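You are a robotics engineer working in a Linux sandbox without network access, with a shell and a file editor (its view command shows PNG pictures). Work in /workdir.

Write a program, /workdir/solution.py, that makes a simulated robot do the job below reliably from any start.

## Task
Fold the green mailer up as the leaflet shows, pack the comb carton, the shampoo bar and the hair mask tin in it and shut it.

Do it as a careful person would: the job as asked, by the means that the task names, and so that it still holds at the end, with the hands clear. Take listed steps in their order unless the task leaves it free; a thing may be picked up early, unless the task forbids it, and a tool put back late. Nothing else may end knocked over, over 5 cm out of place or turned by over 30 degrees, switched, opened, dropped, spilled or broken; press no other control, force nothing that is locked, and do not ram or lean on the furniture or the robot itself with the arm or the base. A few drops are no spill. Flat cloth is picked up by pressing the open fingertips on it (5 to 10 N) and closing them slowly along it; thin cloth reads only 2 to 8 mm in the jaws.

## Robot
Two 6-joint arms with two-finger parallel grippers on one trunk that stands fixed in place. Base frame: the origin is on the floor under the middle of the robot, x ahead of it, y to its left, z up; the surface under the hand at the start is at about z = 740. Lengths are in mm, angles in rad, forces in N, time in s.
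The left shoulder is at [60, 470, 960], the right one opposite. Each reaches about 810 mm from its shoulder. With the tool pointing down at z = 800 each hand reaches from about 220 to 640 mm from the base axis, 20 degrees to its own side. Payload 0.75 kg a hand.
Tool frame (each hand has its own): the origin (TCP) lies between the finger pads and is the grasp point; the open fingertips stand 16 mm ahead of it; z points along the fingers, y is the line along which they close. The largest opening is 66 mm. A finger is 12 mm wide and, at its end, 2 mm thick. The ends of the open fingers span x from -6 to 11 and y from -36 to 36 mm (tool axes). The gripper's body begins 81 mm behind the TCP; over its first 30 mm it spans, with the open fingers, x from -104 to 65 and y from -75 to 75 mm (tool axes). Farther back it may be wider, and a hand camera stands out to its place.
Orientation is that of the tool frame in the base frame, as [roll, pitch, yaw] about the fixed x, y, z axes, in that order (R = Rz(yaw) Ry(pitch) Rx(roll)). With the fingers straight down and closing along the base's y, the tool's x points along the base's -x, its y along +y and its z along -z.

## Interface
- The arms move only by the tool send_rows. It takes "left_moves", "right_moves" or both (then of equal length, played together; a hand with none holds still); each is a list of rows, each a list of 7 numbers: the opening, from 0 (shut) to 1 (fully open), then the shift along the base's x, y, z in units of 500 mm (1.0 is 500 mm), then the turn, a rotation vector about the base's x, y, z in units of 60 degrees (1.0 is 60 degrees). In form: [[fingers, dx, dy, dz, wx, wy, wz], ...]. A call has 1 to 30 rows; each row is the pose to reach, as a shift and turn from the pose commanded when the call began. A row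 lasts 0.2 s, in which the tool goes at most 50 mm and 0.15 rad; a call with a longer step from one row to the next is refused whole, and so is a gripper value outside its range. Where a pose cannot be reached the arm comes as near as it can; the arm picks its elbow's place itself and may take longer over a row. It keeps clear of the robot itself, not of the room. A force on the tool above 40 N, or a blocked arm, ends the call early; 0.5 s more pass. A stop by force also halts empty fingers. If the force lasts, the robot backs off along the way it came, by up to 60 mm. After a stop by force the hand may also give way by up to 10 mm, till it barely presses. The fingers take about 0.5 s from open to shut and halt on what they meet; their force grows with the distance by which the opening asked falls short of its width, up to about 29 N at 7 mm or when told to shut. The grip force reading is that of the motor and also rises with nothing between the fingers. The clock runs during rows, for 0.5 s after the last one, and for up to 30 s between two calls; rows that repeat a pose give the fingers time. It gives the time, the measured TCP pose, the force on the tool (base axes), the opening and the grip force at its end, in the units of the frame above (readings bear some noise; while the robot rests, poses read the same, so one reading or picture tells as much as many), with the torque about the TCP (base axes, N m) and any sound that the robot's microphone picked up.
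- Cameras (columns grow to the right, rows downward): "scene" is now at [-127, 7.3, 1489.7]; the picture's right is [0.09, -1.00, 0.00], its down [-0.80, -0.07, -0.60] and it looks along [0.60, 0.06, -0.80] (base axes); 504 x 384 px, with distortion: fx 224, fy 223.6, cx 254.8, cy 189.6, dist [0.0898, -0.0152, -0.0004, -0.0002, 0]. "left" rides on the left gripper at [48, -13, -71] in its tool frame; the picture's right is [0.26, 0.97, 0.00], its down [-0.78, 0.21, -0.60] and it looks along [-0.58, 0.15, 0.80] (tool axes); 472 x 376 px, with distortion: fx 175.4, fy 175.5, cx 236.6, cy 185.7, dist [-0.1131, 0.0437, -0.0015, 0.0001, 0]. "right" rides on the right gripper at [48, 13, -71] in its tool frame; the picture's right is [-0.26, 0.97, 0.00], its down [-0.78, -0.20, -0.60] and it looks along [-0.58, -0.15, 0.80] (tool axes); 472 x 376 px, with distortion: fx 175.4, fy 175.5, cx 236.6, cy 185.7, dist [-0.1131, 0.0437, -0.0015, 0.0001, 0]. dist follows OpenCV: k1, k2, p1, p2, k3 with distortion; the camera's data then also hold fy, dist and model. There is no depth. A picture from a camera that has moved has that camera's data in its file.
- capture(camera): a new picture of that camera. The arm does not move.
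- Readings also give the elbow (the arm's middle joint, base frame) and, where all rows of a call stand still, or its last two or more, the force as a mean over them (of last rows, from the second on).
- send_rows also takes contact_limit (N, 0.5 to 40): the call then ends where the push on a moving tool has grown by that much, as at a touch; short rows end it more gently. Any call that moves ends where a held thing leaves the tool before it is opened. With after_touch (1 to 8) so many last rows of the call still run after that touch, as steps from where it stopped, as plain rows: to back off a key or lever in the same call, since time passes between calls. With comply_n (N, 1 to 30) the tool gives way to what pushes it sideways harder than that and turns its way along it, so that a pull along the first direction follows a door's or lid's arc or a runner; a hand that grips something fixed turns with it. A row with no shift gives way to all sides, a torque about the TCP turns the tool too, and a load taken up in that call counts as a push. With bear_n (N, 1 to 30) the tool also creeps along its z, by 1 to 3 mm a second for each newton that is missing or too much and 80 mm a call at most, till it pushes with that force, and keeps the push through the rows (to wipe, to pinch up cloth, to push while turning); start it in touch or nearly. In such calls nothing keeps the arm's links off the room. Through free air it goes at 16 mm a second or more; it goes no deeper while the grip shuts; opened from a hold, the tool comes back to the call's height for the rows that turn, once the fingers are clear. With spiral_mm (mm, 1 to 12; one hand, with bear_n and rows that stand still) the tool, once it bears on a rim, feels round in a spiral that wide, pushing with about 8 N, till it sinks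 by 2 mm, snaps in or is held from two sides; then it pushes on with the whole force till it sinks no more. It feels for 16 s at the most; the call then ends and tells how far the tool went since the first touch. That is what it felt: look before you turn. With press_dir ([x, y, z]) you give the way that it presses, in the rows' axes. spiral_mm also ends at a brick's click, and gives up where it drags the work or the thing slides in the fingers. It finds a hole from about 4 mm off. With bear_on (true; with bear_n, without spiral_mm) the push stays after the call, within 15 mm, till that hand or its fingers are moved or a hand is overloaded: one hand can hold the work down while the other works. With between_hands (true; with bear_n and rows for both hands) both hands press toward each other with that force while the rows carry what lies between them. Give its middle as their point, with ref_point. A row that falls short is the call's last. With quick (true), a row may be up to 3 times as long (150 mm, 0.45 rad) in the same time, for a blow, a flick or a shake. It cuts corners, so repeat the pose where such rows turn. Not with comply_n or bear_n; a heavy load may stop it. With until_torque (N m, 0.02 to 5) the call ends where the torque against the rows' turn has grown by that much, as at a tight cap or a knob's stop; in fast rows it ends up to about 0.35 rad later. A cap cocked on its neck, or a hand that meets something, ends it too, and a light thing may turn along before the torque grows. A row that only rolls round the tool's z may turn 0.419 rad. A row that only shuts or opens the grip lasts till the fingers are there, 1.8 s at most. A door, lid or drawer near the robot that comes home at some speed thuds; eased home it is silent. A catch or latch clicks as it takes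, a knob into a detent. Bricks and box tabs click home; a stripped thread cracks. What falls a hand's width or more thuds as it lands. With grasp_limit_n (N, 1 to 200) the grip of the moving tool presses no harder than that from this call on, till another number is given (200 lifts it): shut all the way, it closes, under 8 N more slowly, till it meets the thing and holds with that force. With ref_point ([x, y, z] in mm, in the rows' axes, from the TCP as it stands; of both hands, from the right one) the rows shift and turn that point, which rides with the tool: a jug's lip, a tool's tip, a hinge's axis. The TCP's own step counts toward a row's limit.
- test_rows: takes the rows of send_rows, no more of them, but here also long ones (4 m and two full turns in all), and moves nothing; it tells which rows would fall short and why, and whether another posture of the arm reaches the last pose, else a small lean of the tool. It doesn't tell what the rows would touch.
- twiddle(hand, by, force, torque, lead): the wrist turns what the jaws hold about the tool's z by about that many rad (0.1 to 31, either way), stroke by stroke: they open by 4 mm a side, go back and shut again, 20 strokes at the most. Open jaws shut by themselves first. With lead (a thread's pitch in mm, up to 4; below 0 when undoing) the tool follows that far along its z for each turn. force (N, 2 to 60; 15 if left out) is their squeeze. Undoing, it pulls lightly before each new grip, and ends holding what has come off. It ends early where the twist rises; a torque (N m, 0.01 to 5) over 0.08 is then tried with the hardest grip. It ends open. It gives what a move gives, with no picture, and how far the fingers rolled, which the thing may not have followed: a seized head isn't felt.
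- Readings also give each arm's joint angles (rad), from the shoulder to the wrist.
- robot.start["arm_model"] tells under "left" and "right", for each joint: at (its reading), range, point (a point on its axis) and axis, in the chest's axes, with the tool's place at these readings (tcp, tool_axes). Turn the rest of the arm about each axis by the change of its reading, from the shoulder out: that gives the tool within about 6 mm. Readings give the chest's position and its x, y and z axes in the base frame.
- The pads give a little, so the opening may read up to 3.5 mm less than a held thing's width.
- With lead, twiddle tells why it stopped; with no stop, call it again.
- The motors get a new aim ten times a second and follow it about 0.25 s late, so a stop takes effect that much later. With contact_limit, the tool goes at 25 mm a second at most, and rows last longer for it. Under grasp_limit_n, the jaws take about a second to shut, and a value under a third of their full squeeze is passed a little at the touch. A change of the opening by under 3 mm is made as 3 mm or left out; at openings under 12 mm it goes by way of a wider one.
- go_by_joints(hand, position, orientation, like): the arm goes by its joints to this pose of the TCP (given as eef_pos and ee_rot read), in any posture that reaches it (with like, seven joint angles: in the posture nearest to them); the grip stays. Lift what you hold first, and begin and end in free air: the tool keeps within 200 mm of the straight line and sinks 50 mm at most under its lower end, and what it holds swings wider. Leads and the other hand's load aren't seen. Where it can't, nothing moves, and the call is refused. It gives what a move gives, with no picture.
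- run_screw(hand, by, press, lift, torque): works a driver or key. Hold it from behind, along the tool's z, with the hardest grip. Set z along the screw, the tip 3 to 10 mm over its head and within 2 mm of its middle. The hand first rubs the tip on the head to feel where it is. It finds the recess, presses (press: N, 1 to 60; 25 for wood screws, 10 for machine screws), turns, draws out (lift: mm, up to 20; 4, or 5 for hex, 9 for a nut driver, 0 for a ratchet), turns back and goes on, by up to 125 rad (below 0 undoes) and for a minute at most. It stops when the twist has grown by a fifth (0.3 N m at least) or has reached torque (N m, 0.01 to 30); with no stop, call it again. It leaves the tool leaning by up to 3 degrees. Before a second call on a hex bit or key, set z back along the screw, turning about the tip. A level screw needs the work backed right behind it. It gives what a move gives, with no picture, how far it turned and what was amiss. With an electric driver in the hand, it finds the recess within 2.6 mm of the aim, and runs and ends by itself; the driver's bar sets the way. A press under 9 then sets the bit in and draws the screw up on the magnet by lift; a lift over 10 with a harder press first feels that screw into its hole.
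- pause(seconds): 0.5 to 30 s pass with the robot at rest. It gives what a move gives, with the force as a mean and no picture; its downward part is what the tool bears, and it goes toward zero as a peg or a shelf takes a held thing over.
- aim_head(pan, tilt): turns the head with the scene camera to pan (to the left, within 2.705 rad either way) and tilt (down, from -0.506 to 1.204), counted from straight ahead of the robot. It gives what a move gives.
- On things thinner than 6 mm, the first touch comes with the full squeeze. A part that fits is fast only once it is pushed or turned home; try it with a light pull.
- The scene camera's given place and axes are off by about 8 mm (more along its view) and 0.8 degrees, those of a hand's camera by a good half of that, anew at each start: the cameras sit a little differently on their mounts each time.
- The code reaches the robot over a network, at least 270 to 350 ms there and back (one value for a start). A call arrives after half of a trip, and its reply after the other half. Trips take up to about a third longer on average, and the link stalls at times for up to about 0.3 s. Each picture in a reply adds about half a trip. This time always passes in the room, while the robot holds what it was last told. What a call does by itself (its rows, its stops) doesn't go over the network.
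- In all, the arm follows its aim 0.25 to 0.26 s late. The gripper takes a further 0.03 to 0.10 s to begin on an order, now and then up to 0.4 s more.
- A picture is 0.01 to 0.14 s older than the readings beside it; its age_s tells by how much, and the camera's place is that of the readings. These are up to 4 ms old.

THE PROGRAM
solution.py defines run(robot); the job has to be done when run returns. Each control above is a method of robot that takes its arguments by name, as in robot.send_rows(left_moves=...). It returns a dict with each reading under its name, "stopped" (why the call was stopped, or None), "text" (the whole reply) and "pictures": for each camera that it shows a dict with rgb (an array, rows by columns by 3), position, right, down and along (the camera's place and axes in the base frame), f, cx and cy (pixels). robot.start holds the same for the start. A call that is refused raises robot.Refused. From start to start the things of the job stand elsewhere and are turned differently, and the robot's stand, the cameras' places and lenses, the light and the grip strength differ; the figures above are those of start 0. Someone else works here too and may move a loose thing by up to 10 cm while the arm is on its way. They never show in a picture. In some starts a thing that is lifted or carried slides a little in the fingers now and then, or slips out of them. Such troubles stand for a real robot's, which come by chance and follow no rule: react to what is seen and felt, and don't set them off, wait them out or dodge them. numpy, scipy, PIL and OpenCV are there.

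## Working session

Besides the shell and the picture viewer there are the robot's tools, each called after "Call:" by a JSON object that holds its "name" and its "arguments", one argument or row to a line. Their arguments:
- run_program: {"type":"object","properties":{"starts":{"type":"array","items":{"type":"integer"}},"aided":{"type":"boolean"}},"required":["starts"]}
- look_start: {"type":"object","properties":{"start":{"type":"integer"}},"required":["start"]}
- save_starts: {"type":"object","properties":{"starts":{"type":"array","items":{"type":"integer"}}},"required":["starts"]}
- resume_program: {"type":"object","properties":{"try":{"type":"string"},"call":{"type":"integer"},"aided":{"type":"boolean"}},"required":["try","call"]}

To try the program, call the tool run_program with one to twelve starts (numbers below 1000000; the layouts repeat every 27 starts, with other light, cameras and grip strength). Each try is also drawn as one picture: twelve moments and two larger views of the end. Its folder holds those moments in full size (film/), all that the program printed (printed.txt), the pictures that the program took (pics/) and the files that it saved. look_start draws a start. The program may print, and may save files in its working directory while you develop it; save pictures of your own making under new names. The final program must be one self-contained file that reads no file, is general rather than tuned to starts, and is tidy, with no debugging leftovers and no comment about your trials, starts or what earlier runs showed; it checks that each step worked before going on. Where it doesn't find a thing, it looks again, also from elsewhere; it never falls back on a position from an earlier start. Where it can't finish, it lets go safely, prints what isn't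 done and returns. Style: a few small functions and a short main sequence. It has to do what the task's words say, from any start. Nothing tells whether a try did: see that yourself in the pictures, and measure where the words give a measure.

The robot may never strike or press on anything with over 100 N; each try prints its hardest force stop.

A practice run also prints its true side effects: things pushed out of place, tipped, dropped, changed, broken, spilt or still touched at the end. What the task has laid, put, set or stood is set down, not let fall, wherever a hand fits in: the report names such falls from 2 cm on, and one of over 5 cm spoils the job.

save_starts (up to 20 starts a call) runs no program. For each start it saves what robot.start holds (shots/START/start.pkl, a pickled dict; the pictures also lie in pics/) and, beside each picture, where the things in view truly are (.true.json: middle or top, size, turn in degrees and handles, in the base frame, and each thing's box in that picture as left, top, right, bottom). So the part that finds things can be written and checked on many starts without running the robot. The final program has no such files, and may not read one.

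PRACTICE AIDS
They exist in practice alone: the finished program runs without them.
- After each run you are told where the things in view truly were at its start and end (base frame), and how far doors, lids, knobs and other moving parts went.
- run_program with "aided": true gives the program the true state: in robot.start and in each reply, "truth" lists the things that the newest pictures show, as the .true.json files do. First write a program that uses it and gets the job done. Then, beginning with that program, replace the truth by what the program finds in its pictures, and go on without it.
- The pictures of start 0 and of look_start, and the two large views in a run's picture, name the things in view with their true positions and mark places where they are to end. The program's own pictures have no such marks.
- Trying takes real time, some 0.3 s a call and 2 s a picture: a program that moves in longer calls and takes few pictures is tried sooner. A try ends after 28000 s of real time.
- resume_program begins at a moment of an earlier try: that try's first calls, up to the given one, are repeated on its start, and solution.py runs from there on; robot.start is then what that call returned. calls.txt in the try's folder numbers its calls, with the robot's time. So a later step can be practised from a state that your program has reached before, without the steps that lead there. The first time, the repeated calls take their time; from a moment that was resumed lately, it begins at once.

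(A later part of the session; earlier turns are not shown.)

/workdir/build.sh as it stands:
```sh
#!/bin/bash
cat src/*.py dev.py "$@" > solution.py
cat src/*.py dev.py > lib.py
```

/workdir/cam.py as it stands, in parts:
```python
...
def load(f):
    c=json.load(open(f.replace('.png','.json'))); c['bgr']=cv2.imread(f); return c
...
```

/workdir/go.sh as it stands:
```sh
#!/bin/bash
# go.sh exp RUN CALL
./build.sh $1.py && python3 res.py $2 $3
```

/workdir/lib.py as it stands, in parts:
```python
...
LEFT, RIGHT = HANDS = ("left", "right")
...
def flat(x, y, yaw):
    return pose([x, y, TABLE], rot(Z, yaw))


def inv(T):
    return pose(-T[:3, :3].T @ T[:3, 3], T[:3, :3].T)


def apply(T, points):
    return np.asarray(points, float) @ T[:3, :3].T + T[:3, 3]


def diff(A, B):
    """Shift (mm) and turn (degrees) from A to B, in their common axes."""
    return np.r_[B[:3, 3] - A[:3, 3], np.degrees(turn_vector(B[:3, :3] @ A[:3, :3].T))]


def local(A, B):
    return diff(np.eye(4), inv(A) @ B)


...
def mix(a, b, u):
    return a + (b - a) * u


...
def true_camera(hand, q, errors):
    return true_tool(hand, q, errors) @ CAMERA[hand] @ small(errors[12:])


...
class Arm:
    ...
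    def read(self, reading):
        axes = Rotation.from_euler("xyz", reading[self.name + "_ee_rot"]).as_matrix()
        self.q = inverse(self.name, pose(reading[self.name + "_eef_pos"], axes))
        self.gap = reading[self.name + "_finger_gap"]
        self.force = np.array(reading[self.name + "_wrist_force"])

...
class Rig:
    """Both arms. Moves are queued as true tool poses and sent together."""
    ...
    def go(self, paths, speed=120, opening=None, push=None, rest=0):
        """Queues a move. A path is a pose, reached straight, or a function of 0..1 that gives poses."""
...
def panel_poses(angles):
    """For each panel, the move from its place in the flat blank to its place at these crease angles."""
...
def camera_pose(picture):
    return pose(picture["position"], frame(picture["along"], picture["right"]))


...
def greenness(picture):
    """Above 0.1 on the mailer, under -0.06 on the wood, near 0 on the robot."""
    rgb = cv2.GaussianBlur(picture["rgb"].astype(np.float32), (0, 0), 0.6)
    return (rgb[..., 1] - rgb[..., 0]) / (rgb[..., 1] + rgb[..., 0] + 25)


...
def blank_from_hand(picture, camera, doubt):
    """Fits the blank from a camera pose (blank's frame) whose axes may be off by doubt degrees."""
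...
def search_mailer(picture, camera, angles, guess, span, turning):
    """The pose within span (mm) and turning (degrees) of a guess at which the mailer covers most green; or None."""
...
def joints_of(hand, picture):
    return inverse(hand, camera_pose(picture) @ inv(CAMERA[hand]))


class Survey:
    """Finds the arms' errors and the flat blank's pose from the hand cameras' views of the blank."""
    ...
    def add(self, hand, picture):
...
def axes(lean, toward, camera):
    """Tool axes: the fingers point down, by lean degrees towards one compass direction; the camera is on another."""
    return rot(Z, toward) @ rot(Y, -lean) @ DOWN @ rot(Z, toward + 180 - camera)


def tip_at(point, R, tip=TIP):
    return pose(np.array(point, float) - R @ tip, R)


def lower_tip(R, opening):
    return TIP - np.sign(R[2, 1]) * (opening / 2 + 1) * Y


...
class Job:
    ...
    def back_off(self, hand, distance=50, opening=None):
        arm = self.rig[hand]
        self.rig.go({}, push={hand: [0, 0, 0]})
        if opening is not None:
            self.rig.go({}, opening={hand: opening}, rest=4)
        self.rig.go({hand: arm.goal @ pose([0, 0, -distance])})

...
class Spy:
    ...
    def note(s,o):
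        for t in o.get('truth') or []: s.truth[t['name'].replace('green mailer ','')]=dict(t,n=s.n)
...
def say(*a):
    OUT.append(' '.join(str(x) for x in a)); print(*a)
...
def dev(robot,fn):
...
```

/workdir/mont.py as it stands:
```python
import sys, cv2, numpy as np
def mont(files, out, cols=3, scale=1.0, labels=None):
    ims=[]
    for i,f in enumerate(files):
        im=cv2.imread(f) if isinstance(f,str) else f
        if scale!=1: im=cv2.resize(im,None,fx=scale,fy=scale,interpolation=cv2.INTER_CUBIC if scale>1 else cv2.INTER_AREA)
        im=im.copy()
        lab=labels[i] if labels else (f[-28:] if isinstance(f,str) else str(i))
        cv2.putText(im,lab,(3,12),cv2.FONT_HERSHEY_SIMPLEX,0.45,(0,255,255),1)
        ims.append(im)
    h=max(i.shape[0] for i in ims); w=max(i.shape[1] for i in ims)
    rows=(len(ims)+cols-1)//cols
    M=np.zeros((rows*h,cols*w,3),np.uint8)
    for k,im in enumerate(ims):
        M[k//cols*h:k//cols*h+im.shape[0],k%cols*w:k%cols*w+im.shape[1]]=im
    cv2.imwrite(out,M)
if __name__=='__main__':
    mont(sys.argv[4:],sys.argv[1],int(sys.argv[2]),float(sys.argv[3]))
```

```bash
cd /workdir && python3 mont.py v/a.png 4 1 runs/068_start109/pics/{005_scene,007_right,010_right,012_right,018_right,023_right,026_right,029_right,032_left,034_left,037_left,039_left}.png
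```

```text
(no output)
```

View /workdir/v/a.png

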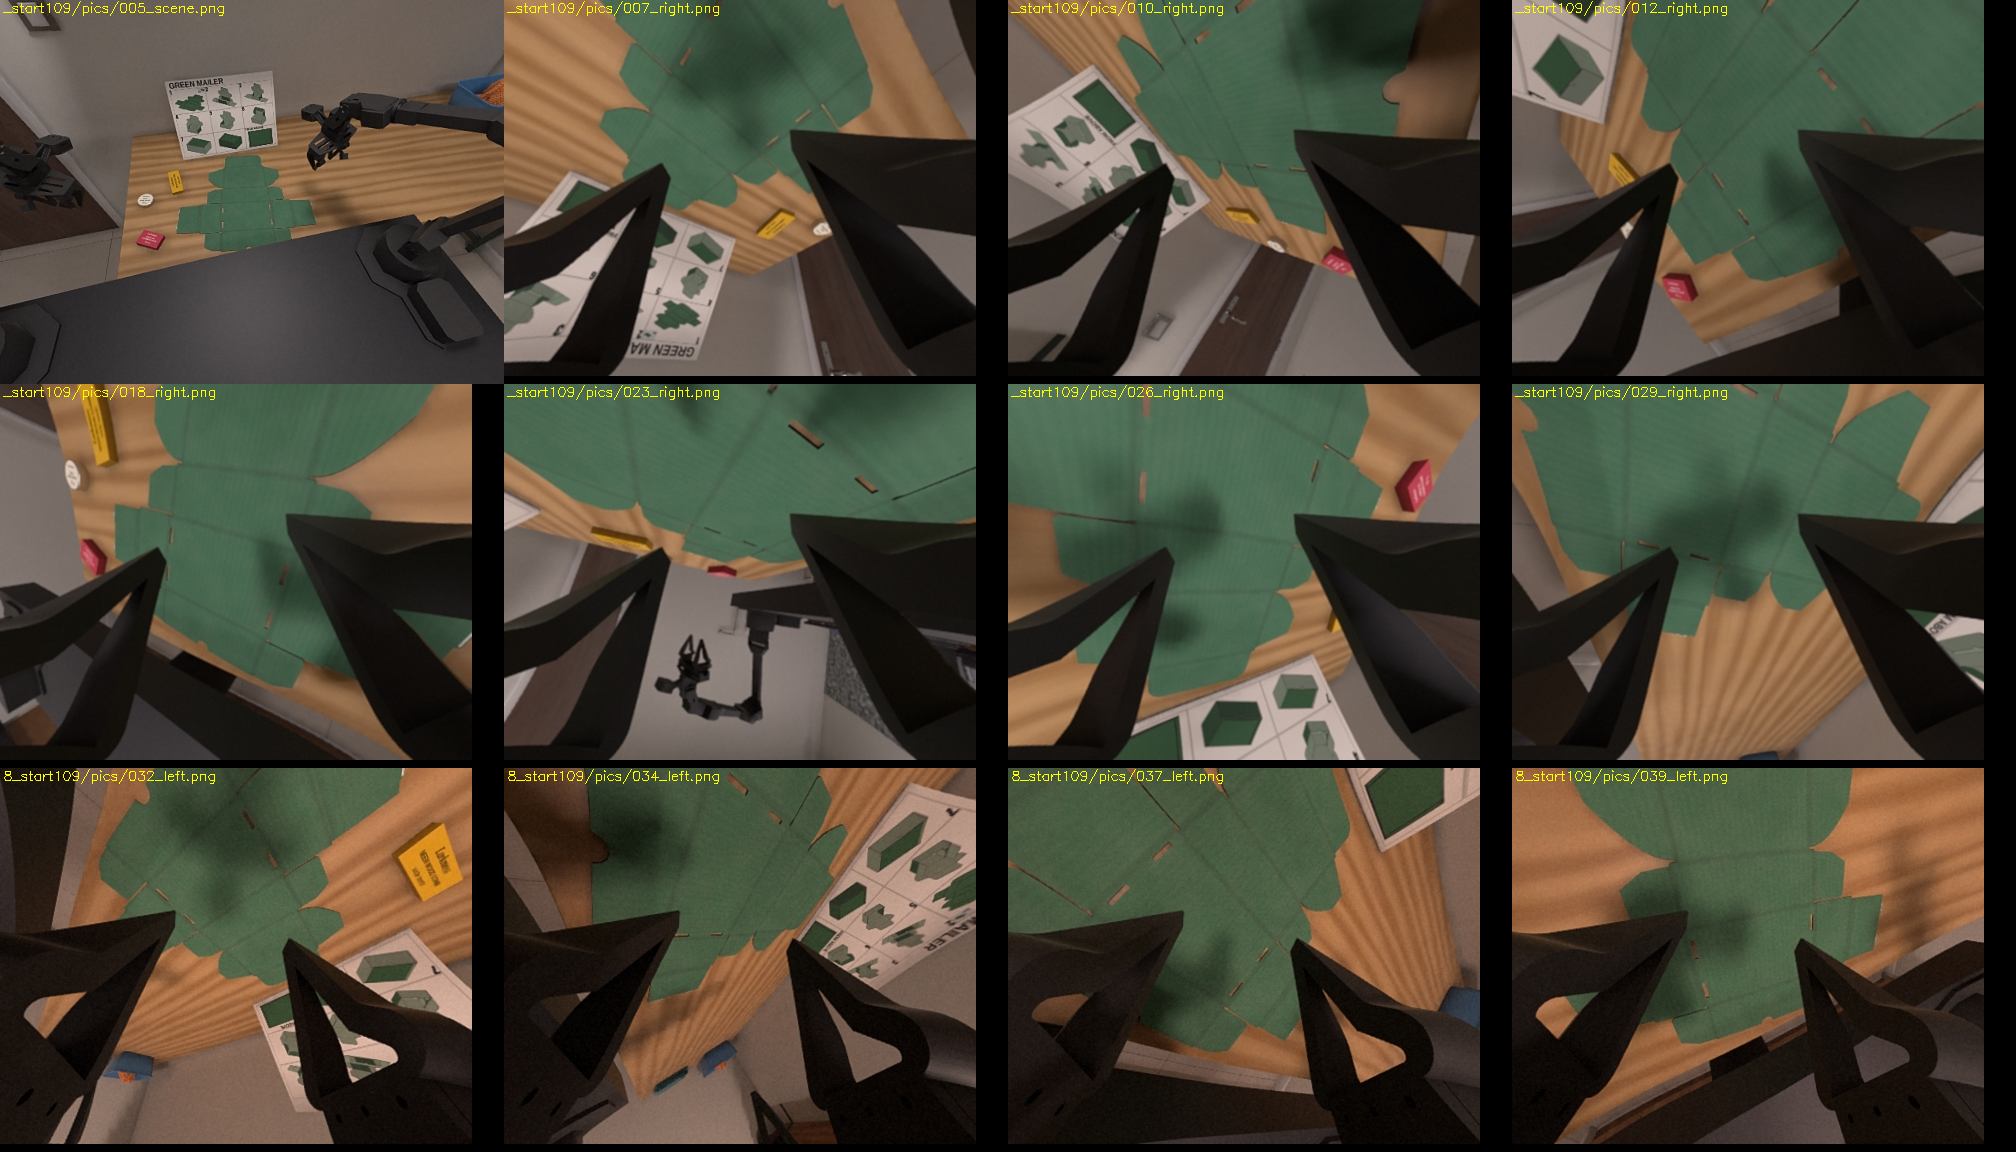

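```bash
cd /workdir && cat > t3.py <<'E'
import sys,pickle,glob
exec(open('lib.py').read())
d=sys.argv[1]
log=pickle.load(open(d+'/log.pkl','rb'))
pics=[(n,k['camera'],o['pictures'][k['camera']]) for n,name,k,o in log if name=='capture']
class R: start=log[0][3]
rig=Rig(R)
sv=None
for n,c,p in pics[:int(sys.argv[2])]:
    if c=='scene':
        b=search_mailer(p,camera_pose(p),{},flat(340,-130,-90),220,64); print(n,'scene',diff(flat(0,0,0),b)); sv=Survey(rig,b)
    else:
        q=joints_of(c,p); known=sum(v[0]==c for v in sv.views)
        ex=inv(sv.blank)@true_camera(c,q,rig[c].errors); cam,W,cnt=blank_from_hand(p,ex,(9,7,5,3)[min(known,3)])
        ok=sv.add(c,p); print(n,c,cnt,ok,local(ex,cam),rig[c].errors[:6],sv.shift)
E
python3 t3.py runs/068_start109 47
```

```text
4 scene [342.3 -88.3   0.   -0.   -0.  -98.2]
6 right 275 True [23.3  5.  17.3 -1.  -0.6 -2.9] [ 0.7  0.7  0.  -2.4 -1.1 -0.4] [19.3  4.7 -0. ]
8 right 291 True [-3.9 -5.4  1.8 -0.5 -0.6 -0.2] [ 0.9  0.3  0.5 -2.  -0.4  0.3] [21.9 -1.9 -0.5]
10 right 217 True [12.  -1.2  0.4 -0.1 -0.3  0. ] [ 0.8 -0.   0.7 -2.1 -0.2  0.2] [16.7 -1.4 -0.5]
14 right 235 True [-2.  -1.8  0.4 -0.1 -0.   0.6] [ 1.   0.2  1.1 -2.1 -0.4  0.8] [18.8 -3.  -0.7]
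17 right 172 True [-2.9  0.4 -1.1 -0.2  0.4 -0.1] [ 1.   0.3  0.8 -1.9 -0.3  0.6] [17.7 -2.7 -0.7]
19 right 220 True [-1.  -1.1  2.1 -0.1  0.3 -0.1] [ 1.   0.5  0.5 -1.9 -0.3  0.6] [16.5 -1.8 -0.6]
21 right 237 True [ 2.6 -1.1  0.1 -0.5 -0.4 -0.1] [ 0.9  0.6  0.3 -2.  -0.2  0.5] [16.  -1.1 -0.5]
23 left 106 False [  1.3  -4.8 -12.1   0.4   1.8   1. ] [0. 0. 0. 0. 0. 0.] [16.  -1.1 -0.5]
25 left 59 False [  1.1   2.9 -10.5  -0.    1.9   1. ] [0. 0. 0. 0. 0. 0.] [16.  -1.1 -0.5]
27 left 63 False [-5.2  3.6 -9.2  1.3  1.4  0. ] [0. 0. 0. 0. 0. 0.] [16.  -1.1 -0.5]
29 left 63 False [ 7.7  5.9 -2.1 -0.  -1.3 -1.7] [0. 0. 0. 0. 0. 0.] [16.  -1.1 -0.5]
31 left 34 False [11.8 -8.5 -2.  -0.8 -3.7 -1. ] [0. 0. 0. 0. 0. 0.] [16.  -1.1 -0.5]
33 left 68 False [  2.7 -18.3  -8.7  -0.9   2.    0.4] [0. 0. 0. 0. 0. 0.] [16.  -1.1 -0.5]
35 left 71 False [13.6 -3.3 -4.4 -2.5  0.  -0.4] [0. 0. 0. 0. 0. 0.] [16.  -1.1 -0.5]
37 scene [342.3 -88.3   0.   -0.   -0.  -98.2]
39 right 281 True [23.6  4.8 17.3 -1.  -0.6 -2.9] [ 0.7  0.7  0.  -2.3 -1.1 -0.4] [19.3  4.9 -0. ]
41 right 295 True [-4.1 -4.9  2.5 -0.4 -0.7 -0.2] [ 0.9  0.2  0.4 -2.  -0.4  0.1] [22.4 -1.6 -0.4]
43 right 216 True [12.3 -0.7  0.4 -0.1 -0.3  0. ] [ 0.8 -0.2  0.8 -2.1 -0.2  0.1] [17.1 -1.1 -0.4]
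47 right 233 True [-1.6 -3.   0.  -0.2 -0.   0.6] [ 1.   0.2  1.  -2.1 -0.4  0.9] [18.8 -3.1 -0.7]
50 right 174 True [-2.4  0.2 -1.2 -0.2  0.4 -0.2] [ 1.   0.3  0.8 -2.  -0.3  0.7] [17.9 -2.7 -0.7]
52 right 218 True [-1.4 -1.3  1.4 -0.2  0.3 -0.1] [ 1.   0.5  0.5 -2.  -0.3  0.6] [16.8 -1.9 -0.6]
54 right 238 True [ 2.6 -0.6  0.2 -0.4 -0.4 -0.1] [ 0.9  0.6  0.4 -2.  -0.2  0.5] [16.1 -1.1 -0.5]
56 left 96 False [  3.1  -5.8 -12.3   0.2   1.7   0.8] [0. 0. 0. 0. 0. 0.] [16.1 -1.1 -0.5]
58 left 68 False [  2.1   1.  -11.8  -0.3   1.8   0.9] [0. 0. 0. 0. 0. 0.] [16.1 -1.1 -0.5]
60 left 58 False [-7.9  3.9 -7.8  1.3  1.9 -0.1] [0. 0. 0. 0. 0. 0.] [16.1 -1.1 -0.5]
62 left 60 False [ 2.3  4.1 -1.3 -0.5 -0.7 -1. ] [0. 0. 0. 0. 0. 0.] [16.1 -1.1 -0.5]
64 left 33 False [-6.   0.2 -9.9  0.6 -1.5 -0.3] [0. 0. 0. 0. 0. 0.] [16.1 -1.1 -0.5]
66 left 72 False [  4.3 -16.9  -8.6  -0.7   1.7   0.5] [0. 0. 0. 0. 0. 0.] [16.1 -1.1 -0.5]
68 left 65 False [12.7 -4.2 -5.  -2.6  0.2 -0.3] [0. 0. 0. 0. 0. 0.] [16.1 -1.1 -0.5]
70 scene [342.3 -88.3   0.   -0.   -0.  -98.2]
72 right 275 True [23.7  4.6 17.5 -1.  -0.6 -2.9] [ 0.7  0.7  0.  -2.4 -1.1 -0.4] [19.4  5.  -0. ]
74 right 291 True [-4.2 -4.7  2.6 -0.3 -0.7 -0.2] [ 0.9  0.2  0.4 -2.1 -0.4  0.1] [22.4 -1.2 -0.4]
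76 right 210 True [12.4 -1.   0.4 -0.1 -0.3  0. ] [ 0.8 -0.2  0.8 -2.1 -0.2  0. ] [17.1 -0.7 -0.4]
80 right 231 True [-1.5 -2.6 -0.3 -0.2 -0.   0.6] [ 1.   0.2  1.  -2.1 -0.5  0.8] [18.5 -2.7 -0.7]
83 right 172 True [-3.9 -0.3 -1.5 -0.4  0.7 -0.1] [ 1.   0.4  0.7 -2.  -0.3  0.6] [17.5 -2.4 -0.6]
85 right 224 True [-1.1 -1.2  1.4 -0.2  0.3 -0.1] [ 0.9  0.6  0.5 -2.  -0.3  0.5] [16.9 -1.7 -0.6]
87 right 235 True [ 2.4 -0.9 -0.1 -0.5 -0.4 -0.1] [ 0.9  0.6  0.4 -2.  -0.2  0.4] [16.5 -1.1 -0.5]
89 left 88 False [  0.9  -4.8 -11.2   0.5   1.9   1. ] [0. 0. 0. 0. 0. 0.] [16.5 -1.1 -0.5]
91 left 79 False [  0.6   2.7 -10.5  -0.    1.9   1. ] [0. 0. 0. 0. 0. 0.] [16.5 -1.1 -0.5]
93 left 56 False [ 1.9  3.3 -9.7  1.4  0.   0.2] [0. 0. 0. 0. 0. 0.] [16.5 -1.1 -0.5]
95 left 58 False [ 2.4  3.6 -2.1 -0.6 -0.8 -0.9] [0. 0. 0. 0. 0. 0.] [16.5 -1.1 -0.5]
97 left 27 False [-1.1 -1.6  0.5  0.5 -1.4 -0.7] [0. 0. 0. 0. 0. 0.] [16.5 -1.1 -0.5]
99 left 75 False [  3.9 -10.3  -7.4   0.2   1.7   0.9] [0. 0. 0. 0. 0. 0.] [16.5 -1.1 -0.5]
101 left 67 False [ 9.3 -5.5 -8.  -2.6  1.  -0.5] [0. 0. 0. 0. 0. 0.] [16.5 -1.1 -0.5]
103 scene [342.3 -88.3   0.   -0.   -0.  -98.2]
```

```bash
cd /workdir && cat > t4.py <<'E'
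import sys,pickle,glob
exec(open('lib.py').read())
from PIL import Image
np.set_printoptions(precision=2)
res=[]
for d in sorted(glob.glob('runs/06[48]*'))+sorted(glob.glob('shots/*')):
  for c in ('scene','left','right'):
    fs=sorted(glob.glob(d+f'/pics/*{c}.png'))[:4]
    G=[];W=[]
    for f in fs:
        rgb=cv2.GaussianBlur(np.array(Image.open(f))[...,:3].astype(np.float32),(0,0),.7); L=np.log(rgb+8); col=np.stack([L[...,0]-L[...,1],L[...,1]-L[...,2],L[...,1]],-1)
        g=greenness({'rgb':rgb})
        wood=(col>[0.15,0.2,4.1]).all(-1)&(col[...,1]<.65)
        gr=(g>0.04)&(rgb[...,1]>rgb[...,2])
        if gr.sum()>500 and wood.sum()>500: G.append(np.median(g[gr])); W.append([np.median(g[wood]),*np.median(col[wood],0)])
    if G: res.append((np.mean(G),*np.mean(W,0),d,c))
res.sort()
for r in res[:8]+res[-8:]: print(np.array(r[:5]),r[5:])
A=np.array([r[:5] for r in res]); print(len(A),A.mean(0),A.std(0),np.corrcoef(A[:,0],A[:,1])[0,1],np.std(A[:,0]-A[:,1]))
E
python3 t4.py
```

```text
[ 0.1  -0.18  0.38  0.4   4.7 ] ('runs/068_start109', 'left')
[ 0.11 -0.17  0.36  0.39  4.71] ('shots/19', 'scene')
[ 0.12 -0.16  0.34  0.39  4.86] ('shots/15', 'right')
[ 0.13 -0.16  0.32  0.38  4.78] ('shots/20', 'right')
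[ 0.14 -0.15  0.3   0.37  4.79] ('runs/064_start105', 'left')
[ 0.14 -0.14  0.29  0.34  4.83] ('shots/12', 'left')
[ 0.14 -0.14  0.29  0.36  4.72] ('runs/064_start106', 'scene')
[ 0.14 -0.14  0.29  0.36  4.85] ('shots/3', 'scene')
[ 0.18 -0.1   0.21  0.32  5.02] ('shots/25', 'scene')
[ 0.18 -0.1   0.21  0.34  4.68] ('runs/064_start101', 'scene')
[ 0.19 -0.1   0.2   0.31  4.74] ('runs/068_start112', 'scene')
[ 0.19 -0.1   0.2   0.31  4.79] ('runs/068_start112', 'right')
[ 0.19 -0.09  0.19  0.3   4.86] ('runs/068_start107', 'left')
[ 0.19 -0.09  0.19  0.28  4.8 ] ('runs/068_start112', 'left')
[ 0.2  -0.09  0.18  0.26  4.82] ('shots/6', 'left')
[ 0.22 -0.08  0.16  0.28  4.84] ('shots/13', 'right')
111 [ 0.16 -0.12  0.25  0.33  4.8 ] [0.02 0.02 0.03 0.03 0.09] 0.9836641280484305 0.002855157
```

```bash
cd /workdir && for s in 107 108 110 111 112; do echo == $s; grep -B1 -A2 "back 45" runs/068_start$s/out.txt | cut -c1-200 | sed 's/| l [^|]*//'; python3 - <<E
import pickle,re
log=pickle.load(open('runs/068_start$s/log.pkl','rb')); n=int(re.search(r'\[(\d+) \d+s\] back 45',open('runs/068_start$s/out.txt').read())[1])
print([(o['right_finger_force'],o['right_finger_gap']) for k,name,_,o in log if n-6<=k<=n and name=='send_rows'])
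E
done
```

```text
== 107
[147 372s] pinched box[379, -60, 742] -143 t0 | F83 lfe-21 rfe-21 rbe90 | r [89 66 40] e[-1  0  1] F[-10  -3   7] g2
[150 375s] back 45 box[380, -60, 742] -144 t1 | F83 B44 lfe-21 rfe-21 rbe90 | r [89 38 37] e[-1  0  4] F[ 0 -2 -5] g2
[153 378s] back 70 box[380, -61, 742] -144 t0 | F83 B69 lfe-21 rfe-21 rbe90 | r [89 26 24] e[-1  0  3] F[ -8 -11  12] g2
[156 381s] back 92 box[380, -61, 742] -144 t0 | F83 B92 lfe-21 rfe-21 rbe89 lw1 | r [90 20 10] e[ 0 -1  3] F[ -6 -10  16] g2
[(32.8, 1.8), (32.5, 1.8)]
== 108
[137 363s] pinched box[377, -63, 742] -145 t0 | F82 lfe-20 rfe-20 rbe90 | r [90 66 40] e[0 0 1] F[-9 -4  8] g2
[140 367s] back 45 box[375, -52, 742] -145 t0 | F82 B25 lfe-20 rfe-20 rbe89 | r [88 38 39] e[-2  1  6] F[-2 -4 -1] g2
[143 370s] back 70 box[375, -52, 742] -145 t0 | F82 B50 lfe-20 rfe-20 rbe90 | r [85 23 32] e[-4 -3 11] F[-11 -11  21] g2
[146 373s] back 92 box[383, -63, 742] -148 t0 | F82 B89 lfe-20 rfe-20 rbe86 | r [89 18  8] e[-1 -3  1] F[-5 -8 14] g2
[(20.5, 2.2), (20.3, 2.2)]
== 110
[142 366s] pinched box[378, -56, 742] -144 t0 | F82 lfe-14 rfe-14 rbe90 | r [89 67 40] e[-1  1  1] F[-11  -5   8] g2
[145 370s] back 45 box[379, -56, 742] -144 t0 | F82 B44 lfe-14 rfe-14 rbe90 | r [88 38 36] e[-2  1  3] F[ 0 -2 -4] g2
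[148 373s] back 70 box[379, -56, 742] -144 t0 | F82 B69 lfe-14 rfe-14 rbe90 | r [89 26 24] e[-1  0  3] F[ -7 -10  11] g2
[151 376s] back 92 box[379, -56, 742] -144 t0 | F82 B92 lfe-14 rfe-14 rbe90 | r [89 21  9] e[-1 -1  2] F[ -5 -12  16] g2
[(32.4, 1.9), (31.6, 1.9)]
== 111
[134 336s] pinched box[382, -59, 741] -141 t0 | F82 lfe-13 rfe-13 rbe90 | r [90 65 40] e[ 0 -1  1] F[-13  -6   8] g2
[137 340s] back 45 box[382, -59, 743] -141 t1 | F82 B43 lfe-13 rfe-13 rbe89 | r [91 38 35] e[1 0 2] F[ 8  5 -5] g2
[140 343s] back 70 box[382, -61, 741] -142 t0 | F82 B69 lfe-13 rfe-13 rbe89 | r [92 27 21] e[2 1 0] F[ -8 -13   7] g2
[143 346s] back 92 box[382, -61, 741] -142 t0 | F82 B92 lfe-13 rfe-13 rbe89 lw1 | r [92 22  6] e[ 2  1 -1] F[ -6 -14  14] g2
[(24.2, 2.0), (24.0, 2.0)]
== 112
[142 343s] pinched box[383, -63, 742] -143 t0 | F84 lfe-30 rfe-30 rbe90 | r [89 66 40] e[-1  0  1] F[-5 -4  6] g2
[145 347s] back 45 box[374, -43, 742] -145 t0 | F84 B11 lfe-30 rfe-30 rbe88 | r [88 38 37] e[-2  1  4] F[-2 -4  0] g2
[148 350s] back 70 box[374, -42, 741] -144 t0 | F84 B16 lfe-30 rfe-30 rbe91 | r [84 34 32] e[-5  8 11] F[ -6 -21  23] g2
[151 353s] back 92 box[375, -40, 742] -145 t0 | F84 B10 lfe-30 rfe-30 rbe88 | r [85 31 15] e[-5 10  8] F[ -2 -20  23] g3
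[(19.9, 2.0), (19.7, 2.0)]
```

```bash
cd /workdir && sed -n '/ pressed /,/ tuck 60/p' runs/068_start108/out.txt | grep -v KEPT| cut -c1-220 | head -50; grep -n "click" runs/068_start108/printed.txt
```

```text
[200 500s] pressed box[378, -63, 741] -119 t0 | B91 lfe89 rfe-20 lbe89 rbe89 LO89 LT84 LI95 lw-1 | l [-87  -9  77] e[-1 -1  2] F[  7 -11  24] g0 | r [92 17  5] e[-1 -3 -1] F[1 1 6] g2
[202 502s] off box[377, -63, 741] -119 t0 | B91 lfe89 rfe-20 lbe89 rbe89 LO89 LT86 LI93 lw-1 | l [-87  -8 100] e[-1  0  0] F[-1  1 -8] g0 | r [92 17  5] e[-1 -3 -1] F[-1  1  7] g2
[205 512s] held box[378, -62, 741] -119 t0 | F87 B91 lfe89 rfe-20 lbe89 rbe88 LO89 LT86 LI94 | l [-87 -12  19] e[ 1 -2 -3] F[-7  8  5] g9 | r [92 17  5] e[-1 -3 -1] F[0 1 5] g2
   [208] moved [  1.3 -16.1  -0.2] sd[0.5 0.8 0.2] fit0.71 err[-1.1  1.4  0.3] B 90~0(90) rbe 64~2(60)
   [211] moved [-1.4 -2.6 -0.2] sd[0.5 0.7 0.2] fit0.74 err[-0.5  1.2 -0.1]
[214 526s] ear 65 box[376, -61, 741] -119 t0 | lfe89 rfe-20 lbe89 rbe66 LO90 LT86 LI94 | l [-90   6  19] e[-2 -2 -3] F[ 3 -4  7] g8 | r [114  24  37] e[0 1 1] F[ -4 -10   6] g0
[216 528s] ear 110 box[376, -61, 741] -119 t0 | B90 lfe89 rfe-20 lbe89 rbe106 LO90 LT86 LI94 | l [-90   6  19] e[-2 -2 -3] F[ 1 -3  8] g8 | r [83 17 37] e[ 1  0 -1] F[ -5 -12   4] g0
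[218 532s] ear 165 box[376, -61, 741] -119 t0 | F88 B89 lfe89 lbe89 rbe163 LO90 LT86 LI94 | l [-90   6  19] e[-2 -2 -3] F[ 0 -1  7] g8 | r [51 40 40] e[ 0 -2 -1] F[ -6 -11   4] g0
   [220] moved [ 3.6 -7.2  2.7] sd[0.9 1.2 0.3] fit0.68 err[ 3.1 -6.   2.7] B 89~0(90)
   [223] moved [-3.1  7.  -2.2] sd[0.5 0.6 0.2] fit0.95 err[-0.4  0.8  0.4] rfe -20~1(-21) F 87~1(88)
[225 545s] pinched box[376, -61, 741] -119 t0 | F88 B89 lfe89 rfe-20 lbe89 LO90 LT86 LI94 lw-1 | l [-91   7  19] e[-2 -2 -3] F[0 0 7] g8 | r [126 -75  52] e[-1  0  1] F[ -7 -12   5] g2
[227 549s] ear 45 box[377, -62, 742] -119 t0 | F87 B89 lfe89 rfe43 lbe89 rbe89 LO90 LT86 LI94 | l [-90   7  19] e[-2 -2 -3] F[0 0 5] g8 | r [117 -35  55] e[ 0 -1  1] F[ 8 13 -7] g2
[229 553s] ear 100 box[377, -62, 742] -119 t0 | F87 B89 lfe89 rfe98 lbe89 rbe89 LO89 LT86 LI94 | l [-90   7  19] e[-2 -2 -3] F[0 0 7] g8 | r [ 84 -23  55] e[0 0 0] F[ 8 13 -7] g2
[231 556s] ear 140 box[377, -62, 742] -119 t0 | F87 B89 lfe89 rfe138 lbe89 rbe89 LO89 LT86 LI94 lw-1 | l [-90   7  19] e[-2 -2 -3] F[-1  1  6] g8 | r [ 61 -35  54] e[0 1 0] F[ 7 12 -8] g2
[233 560s] ear 162 box[376, -62, 742] -119 t0 | F86 B89 lfe89 rfe154 lbe89 rbe89 LO89 LT86 LI94 lw-1 | l [-90   7  19] e[-2 -2 -3] F[-1  0  6] g8 | r [ 54 -45  53] e[1 4 0] F[ 7 11 -4] g3
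[235 566s] done box[376, -62, 741] -119 t0 | F91 B89 lfe89 rfe86 lbe89 rbe89 LO89 LT86 LI94 lw-1 | l [-90   7  19] e[-2 -2 -3] F[0 0 7] g8 | r [ 93 -18  95] e[ 0  1 -1] F[-1  1 -7] g14
   [240] moved [-1.7 -0.6  0. ] sd[0.6 0.7 0.2] fit0.90 err[-0.9 -0.1  1.2] B 88~0(89)
[243 591s] under box[382, 20, 742] -79 t0 | F91 B89 lfe89 lbe89 LO90 LT85 LI94 RO11 RT6 RI6 lw-1 | l [-92   9  16] e[-5  0 -6] F[-9 15  4] g8 | r [227 -10  26] e[ 2  0 -1] F[10  3 -9] g0
[245 596s] outer box[384, 19, 742] -78 t0 | lfe89 rfe89 lbe89 rbe89 LO90 LT85 LI94 RO89 RT10 RI3 | l [-91  10  16] e[-4  0 -6] F[ 3 -2  0] g8 | r [96 -8 54] e[ 2  2 -1] F[-10 -10   5] g0
[248 601s] over box[384, 19, 741] -78 t0 | F91 lfe89 rfe90 lbe89 rbe90 LO90 LT85 LI94 RO90 RT66 RI13 | l [-91  10  16] e[-4  0 -6] F[ 2 -1 -1] g8 | r [ 67 -19  68] e[2 3 1] F[ -9 -14   4] g64
[250 607s] squeezed box[384, 18, 742] -78 t0 | F91 lfe89 rfe89 lbe89 rbe89 LO89 LT85 LI94 RO89 RT93 RI69 | l [-90   9  16] e[-3 -1 -6] F[ 1 -2 -2] g8 | r [80 -9 13] e[-4  1  5] F[ 5 11  0] g26
[252 610s] shut box[382, 16, 745] -78 t2 | F91 lfe89 rfe89 lbe89 rbe89 LO90 LT85 LI94 RO90 RT70 RI109 | l [-89   8  16] e[-2 -2 -6] F[ 0 -3 -1] g8 | r [ 90 -12  20] e[ 0 -2  1] F[ 6  9 -8] g9
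[254 613s] pushed box[379, 14, 742] -79 t0 | F91 lfe89 rfe89 lbe89 rbe89 LO89 LT85 LI94 RO89 RT82 RI98 | l [-88   6  17] e[-1 -4 -5] F[ 0 -4 -1] g8 | r [ 91 -17  10] e[  1  -7 -10] F[ 3  6 14] g9
   [262] comb carton moved [ 1.  -0.4] err[8.6 1.8] 0
[264 660s] lifted comb carton box[405, -21, 741] -90 t0 | F90 B89 lfe89 lbe89 LO89 LT84 LI94 RT81 lw-1 | l [-191  -20  130] e[0 0 1] F[ 0 -2 -2] g0 | r [755 -53  39] e[-1  1  0] F[ 0 -1 -7] g41
   [267] moved [ 2.3  4.3 -1.6] sd[1.5 1.6 0.6] fit0.51 err[-0.1  1.1 -1.5]
[270 670s] over box[405, -21, 741] -90 t0 | F90 B89 lfe89 rfe89 LO89 LT84 LI94 RO89 RT81 RI97 comb[  2 -26  97] t1 | l [-192  -29  130] e[0 0 1] F[ 0 -1  0] g0 | r [  1 -28  93] e[1 0 0] F[-12 -20  -1] g41
[271 674s] down comb carton box[407, -21, 744] -91 t3 | F90 B87 lfe89 rfe89 lbe89 rbe89 LO89 LI94 RO89 RT81 RI97 | l [-192  -29  130] e[0 0 1] F[ 0 -1  0] g0 | r [-1 -6 12] e[-1 -1  1] F[-13 -18   7] g41
[275 676s] open box[405, -21, 745] -91 t4 | F89 B87 lfe89 rfe89 lbe89 rbe89 LO89 LT84 LI94 RO89 RT81 RI97 lid-3 lw-1 comb[ 2 -5 15] t4 | l [-192  -29  130] e[0 0 1] F[ 0 -1  0] g0 | r [ 0 -6 11] e[ 0 -1  0] F[-7 -9 -1] g
   [278] shampoo bar moved [0.3 1. ] err[5.6 3.6] 0
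[280 694s] lifted shampoo bar box[414, -24, 741] -90 t0 | F89 B88 LO89 LT84 LI94 RT81 RI97 lid-1 lw-1 | l [-192  -29  130] e[-1  0  1] F[ 0  0 -1] g0 | r [618  87  38] e[-1 -1 -1] F[-2  2 -8] g48
   [284] moved [ 1.1 10.4  1.5] sd[0.9 0.9 0.3] fit0.66 err[-1.7  2.4  0. ]
[287 707s] over box[414, -24, 741] -90 t0 | F89 B88 lfe89 lbe89 rbe89 LO89 LT84 LI94 RO89 RT81 RI97 lid-1 lw-1 comb[ 2 -6 11] t0 sham[  2 -26  96] t0 | l [-194  -35  131] e[-1  0  1] F[1 0 0] g0 | r [  2 -27  91] e[ 2  0
[288 711s] down shampoo bar box[414, -24, 741] -90 t0 | F89 B88 lbe89 rbe89 LO89 LT84 LI94 RO89 RT81 RI97 lid-1 lw-1 | l [-194  -35  131] e[-1  0  1] F[0 0 0] g0 | r [ 0 -2 24] e[ 0 -1 -1] F[-12 -17   3] g48
[292 713s] open box[414, -24, 741] -90 t0 | F89 B89 lbe89 rbe89 LO89 LT84 LI94 RO89 RT81 RI97 lid-1 lw-1 comb[ 2 -6 11] t0 sham[ 0  0 29] t0 | l [-194  -35  131] e[-1  0  1] F[-1  0  0] g0 | r [ 0 -2 24] e[ 0 -1 -1] F[-4
   [295] hair mask tin moved [1. 4.] err[5.3 4.2] 0
[297 731s] lifted hair mask tin box[414, -24, 741] -90 t0 | F89 B89 rbe89 LO89 LT84 LI94 RO89 RT81 RI97 lid-1 lw-1 | l [-194  -35  131] e[0 0 1] F[1 0 0] g0 | r [617 -67  38] e[-1  1 -1] F[-2  1 -9] g54
   [300] moved [-0.3  0.   0. ] sd[0.9 0.8 0.3] fit0.63 err[-2.   2.4  0. ]
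[303 742s] over box[414, -24, 741] -90 t0 | F89 B89 lfe89 lbe89 rbe89 LO89 LT84 LI94 RO89 RT81 RI97 lid-1 lw-1 comb[ 2 -6 11] t0 sham[ 0  0 29] t0 hair[ -1 -23  96] t0 | l [-194  -35  131] e[-1  0  1] F[1 0 1] g0 | r [  
[304 745s] down hair mask tin box[414, -24, 741] -90 t0 | F89 B89 lbe89 rbe89 LO89 LT84 LI94 RO89 RT81 RI97 lid-1 lw-1 | l [-194  -35  131] e[0 0 1] F[1 0 0] g0 | r [ 0 -2 44] e[ 0 -1 -1] F[-12 -17   3] g54
[308 747s] open box[414, -24, 741] -90 t0 | F89 B89 lbe89 rbe89 LO89 LT84 LI94 RO89 RT81 RI97 lid-1 lw-1 comb[ 2 -6 11] t0 sham[ 0  1 29] t0 hair[ 0  3 48] t0 | l [-194  -35  131] e[0 0 1] F[0 0 0] g0 | r [-1 -1 45] e[-1
   [315] moved [ 1.3 -0.6  1.1] sd[1.  0.9 0.3] fit0.60 err[-0.7  1.9  1.1]
[319 788s] pinched box[416, -26, 742] -90 t0 | F89 B89 rfe89 LO89 LT84 LI95 RT81 RI97 lw-1 comb[ 2 -5 11] t0 sham[ 0  1 29] t0 hair[ 0  3 48] t0 | l [-89 -29  56] e[0 1 2] F[ 5 -7  9] g9
[321 793s] tuck 60 box[417, -25, 741] -89 t0 | F89 B89 lfe89 lbe89 rbe89 LO89 LT84 LI95 RT81 RI97 lid1 lw-1 tuck56 comb[ 1 -5 11] t0 sham[ 0  0 28] t0 hair[ 0  2 47] t0 | l [-89 -29  56] e[-1  1  2] F[ 4 -6  8] g9 | r [ 
66:   [199] ['heard: click, click']
92:   [253] ['heard: click, click']
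```

```bash
cd /workdir && grep -h KEPT runs/068_start110/out.txt | tr '\n' ' '; grep -h KEPT runs/068_start111/out.txt | tr '\n' ' '; grep -h KEPT runs/068_start112/out.txt | tr '\n' ' '; cat res.py; cat > e48.py <<'E'
def main(rig,j):
    R,x=axes(50,55,-35),-24
    arc=lambda angle,opening,r=-117:j.box@tip_at(apply(panel_poses({"front":angle})["front"],[x,r,-1]),R,lower_tip(R,opening))
    rig.go({LEFT:lambda u:arc(mix(75,135,u),22,mix(-117,-123,u))},speed=70)
    rig.go({LEFT:lambda u:arc(mix(135,150,u),22,-123)},speed=30,rest=2); j.note('150',RIGHT)
    try:
      for f in (10,15,20,24,28,32):
        rig.go({},push={LEFT:j.box[:3,:3]@[0,.35*f,-.94*f]},rest=3); j.note('push %d'%f,RIGHT)
    except Failed as e: say(e)
    rig.go({LEFT:lambda u:arc(mix(145,80,u),22)},speed=100,push={LEFT:[0,0,0]}); j.back_off(LEFT,70); j.note('free',RIGHT,LEFT)
def run(robot): dev(robot,main)
E
./go.sh e48 068_start110 131
```

```text
KEPT at call 101 KEPT at call 131 KEPT at call 136 KEPT at call 152 KEPT at call 186 KEPT at call 194 KEPT at call 201 KEPT at call 93 KEPT at call 123 KEPT at call 128 KEPT at call 144 KEPT at call 178 KEPT at call 186 KEPT at call 193 KEPT at call 101 KEPT at call 131 KEPT at call 136 KEPT at call 152 KEPT at call 192 KEPT at call 200 KEPT at call 207 # res.py RUN CALL : appends the kept state to solution.py
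import sys,pickle,base64,zlib,glob
d=glob.glob('/workdir/runs/'+sys.argv[1]+'*')[0]
S=pickle.load(open(d+'/states.pkl','rb')); n=int(sys.argv[2])
open('/workdir/solution.py','a').write('\nRESUME=(%d,%r)\n'%(n,base64.b64encode(zlib.compress(S[n]))))
print(d)
/workdir/runs/068_start110
```

Call:
{"name": "resume_program", "arguments": {
  "try": "runs/068_start110",
  "call": 131,
  "aided": true
}}

```text
start 110: the program ran to its end; ended at 365 s after 17 calls; force stops 0; side effects: order box is still touched; picture: runs/069_start110/film.png
truly, at the start (base frame, mm): green mailer middle [317.0, -165.0, 741.0], turned -97.0 degrees; comb carton middle [531.0, 133.0, 748.0], turned -119.0 degrees; green mailer inside top [321.0, -165.0, 743.0], turned -97.0 degrees; shampoo bar middle [322.0, 144.0, 750.0], turned -71.0 degrees; hair mask tin middle [403.0, 164.0, 749.0], turned -87.0 degrees; green mailer back wall middle [411.0, -176.0, 741.0], turned to -0.0 degrees (shut 90.0, open 0.0); green mailer left outer wall middle [332.0, -36.0, 741.0], turned to -0.0 degrees (shut 90.0, open 0.0); green mailer front wall middle [223.0, -153.0, 741.0], turned to 0.0 degrees (shut 90.0, open 0.0); green mailer left inner wall middle [341.0, 40.0, 741.0], turned to 0.0 degrees (shut 90.0, open 0.0); green mailer left back ear middle [423.0, -60.0, 741.0], turned to 0.0 degrees (shut 90.0, open 0.0); green mailer left front ear middle [238.0, -38.0, 741.0], turned to -0.0 degrees (shut 90.0, open 0.0); green mailer left wall top middle [336.0, 2.0, 741.0], turned to 0.0 degrees (shut 90.0, open 0.0); green mailer right outer wall middle [301.0, -293.0, 741.0], turned to -0.0 degrees (shut 90.0, open 0.0); green mailer right back ear middle [395.0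, -291.0, 741.0], turned to 0.0 degrees (shut 90.0, open 0.0); green mailer lid middle [503.0, -187.0, 741.0], turned to -0.0 degrees (shut 90.0, open 0.0); green mailer right front ear middle [210.0, -269.0, 741.0], turned to -0.0 degrees (shut 90.0, open 0.0)
truly, at the end (base frame, mm): green mailer middle [380.0, -57.0, 741.0], turned -144.0 degrees; comb carton middle [353.0, -770.0, 748.0], turned 60.0 degrees; green mailer inside top [383.0, -61.0, 743.0], turned -144.0 degrees; shampoo bar middle [352.0, -642.0, 750.0], turned -120.0 degrees; hair mask tin middle [483.0, -638.0, 749.0], turned -167.0 degrees; green mailer back wall middle [436.0, -134.0, 742.0], turned to 0.0 degrees (shut 90.0, open 0.0); green mailer front wall middle [347.0, -12.0, 777.0], turned to 95.1 degrees (shut 90.0, open 0.0); green mailer left front ear middle [426.0, 66.0, 777.0], turned to -40.7 degrees (shut 90.0, open 0.0); green mailer left back ear middle [529.0, -64.0, 742.0], turned to 1.1 degrees (shut 90.0, open 0.0); green mailer right back ear middle [351.0, -194.0, 764.0], turned to 59.3 degrees (shut 90.0, open 0.0); green mailer left outer wall middle [484.0, 19.0, 742.0], turned to 0.2 degrees (shut 90.0, open 0.0); green mailer lid middle [491.0, -209.0, 742.0], turned to -0.0 degrees (shut 90.0, open 0.0); green mailer right outer wall middle [276.0, -133.0, 742.0], turned to 0.1 degrees (shut 90.0, open 0.0); green mailer left wall top middle [516.0, 41.0, 742.0], turned to 0.3 degrees (shut 90.0, open 0.0); green mailer left lid wing middle [578.0, -145.0, 742.0], turned to 0.8 degrees (shut 90.0, open 0.0); green mailer right front ear middle [248.0, -63.0, 777.0], turned to -40.7 degrees (shut 90.0, open 0.0)
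truly, parts that move: green mailer back wall turns from 90 (shut) to 0 (open) degrees: -0 at the start, -0.6 to 2.8 on the way, 0 at the end; green mailer left outer wall turns from 90 (shut) to 0 (open) degrees: -0 at the start, -0 to 0.6 on the way, 0.2 at the end; green mailer front wall turns from 90 (shut) to 0 (open) degrees: 0 at the start, 0 to 160.6 on the way, 95.1 at the end; green mailer left inner wall turns from 90 (shut) to 0 (open) degrees: 0 at the start, 0 to 0.1 on the way, 0 at the end; green mailer left back ear turns from 90 (shut) to 0 (open) degrees: 0 at the start, 0 to 1.2 on the way, 1.1 at the end; green mailer left front ear turns from 90 (shut) to 0 (open) degrees: -0 at the start, -75.7 to 1.3 on the way, -40.7 at the end; green mailer left wall top turns from 90 (shut) to 0 (open) degrees: 0 at the start, -0.1 to 0.3 on the way, 0.3 at the end; green mailer right outer wall turns from 90 (shut) to 0 (open) degrees: -0 at the start, -0.2 to 0.5 on the way, 0.1 at the end
```

```bash
cd /workdir && cut -c1-200 runs/069*/out.txt
```

```text
[133 347s] 150 box[380, -57, 741] -144 t0 | F144 lfe-20 rfe-20 lbe1 rbe59 | l [-19  -1  45] e[ 1 -2  0] F[-12  17  11] g22 | r [-13  47   4] e[0 4 2] F[ 5 -1 14] g0
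[135 349s] push 10 box[380, -57, 741] -144 t0 | F146 lfe-26 rfe-26 lbe1 rbe59 | l [-19   0  43] e[ 1 -1 -2] F[ 3 -1 13] g21 | r [-13  47   4] e[0 4 2] F[ 4 -1 13] g0
[137 351s] push 15 box[380, -57, 741] -144 t0 | F148 lfe-30 rfe-30 lbe1 rbe59 | l [-19   0  40] e[ 1 -2 -5] F[-2  1 16] g20 | r [-13  47   4] e[0 4 2] F[ 3 -1 13] g0
[139 354s] push 20 box[380, -57, 741] -144 t0 | F152 lfe-46 rfe-46 lbe1 rbe59 | l [-19  -2  35] e[ 0 -4 -9] F[-3  2 16] g20 | r [-13  47   4] e[0 4 2] F[ 2 -1 15] g0
[141 356s] push 24 box[380, -57, 741] -144 t0 | F158 lfe-68 rfe-68 lbe1 rbe59 | l [-20  -5  26] e[  0  -7 -18] F[-1  0 13] g20 | r [-13  46   4] e[0 4 2] F[ 3  0 13] g0
[143 358s] push 28 box[380, -57, 741] -144 t0 | F159 lfe-72 rfe-72 lbe1 rbe59 | l [-20  -6  25] e[  0  -7 -20] F[-1 -1 16] g20 | r [-13  46   4] e[0 4 2] F[ 3  0 14] g0
[145 360s] push 32 box[380, -57, 741] -144 t0 | F160 lfe-75 rfe-75 lbe1 rbe59 | l [-20  -6  24] e[  0  -7 -21] F[ 0 -1 17] g19 | r [-13  46   4] e[0 4 2] F[ 3 -1 14] g0
[148 364s] free box[380, -57, 741] -144 t0 | F95 lfe-40 rfe-40 lbe1 rbe59 | l [ -50 -108  111] e[ 0  1 -1] F[ 9 -9 -8] g22 | r [-13  46   4] e[0 4 2] F[ 2 -2 14] g0
```

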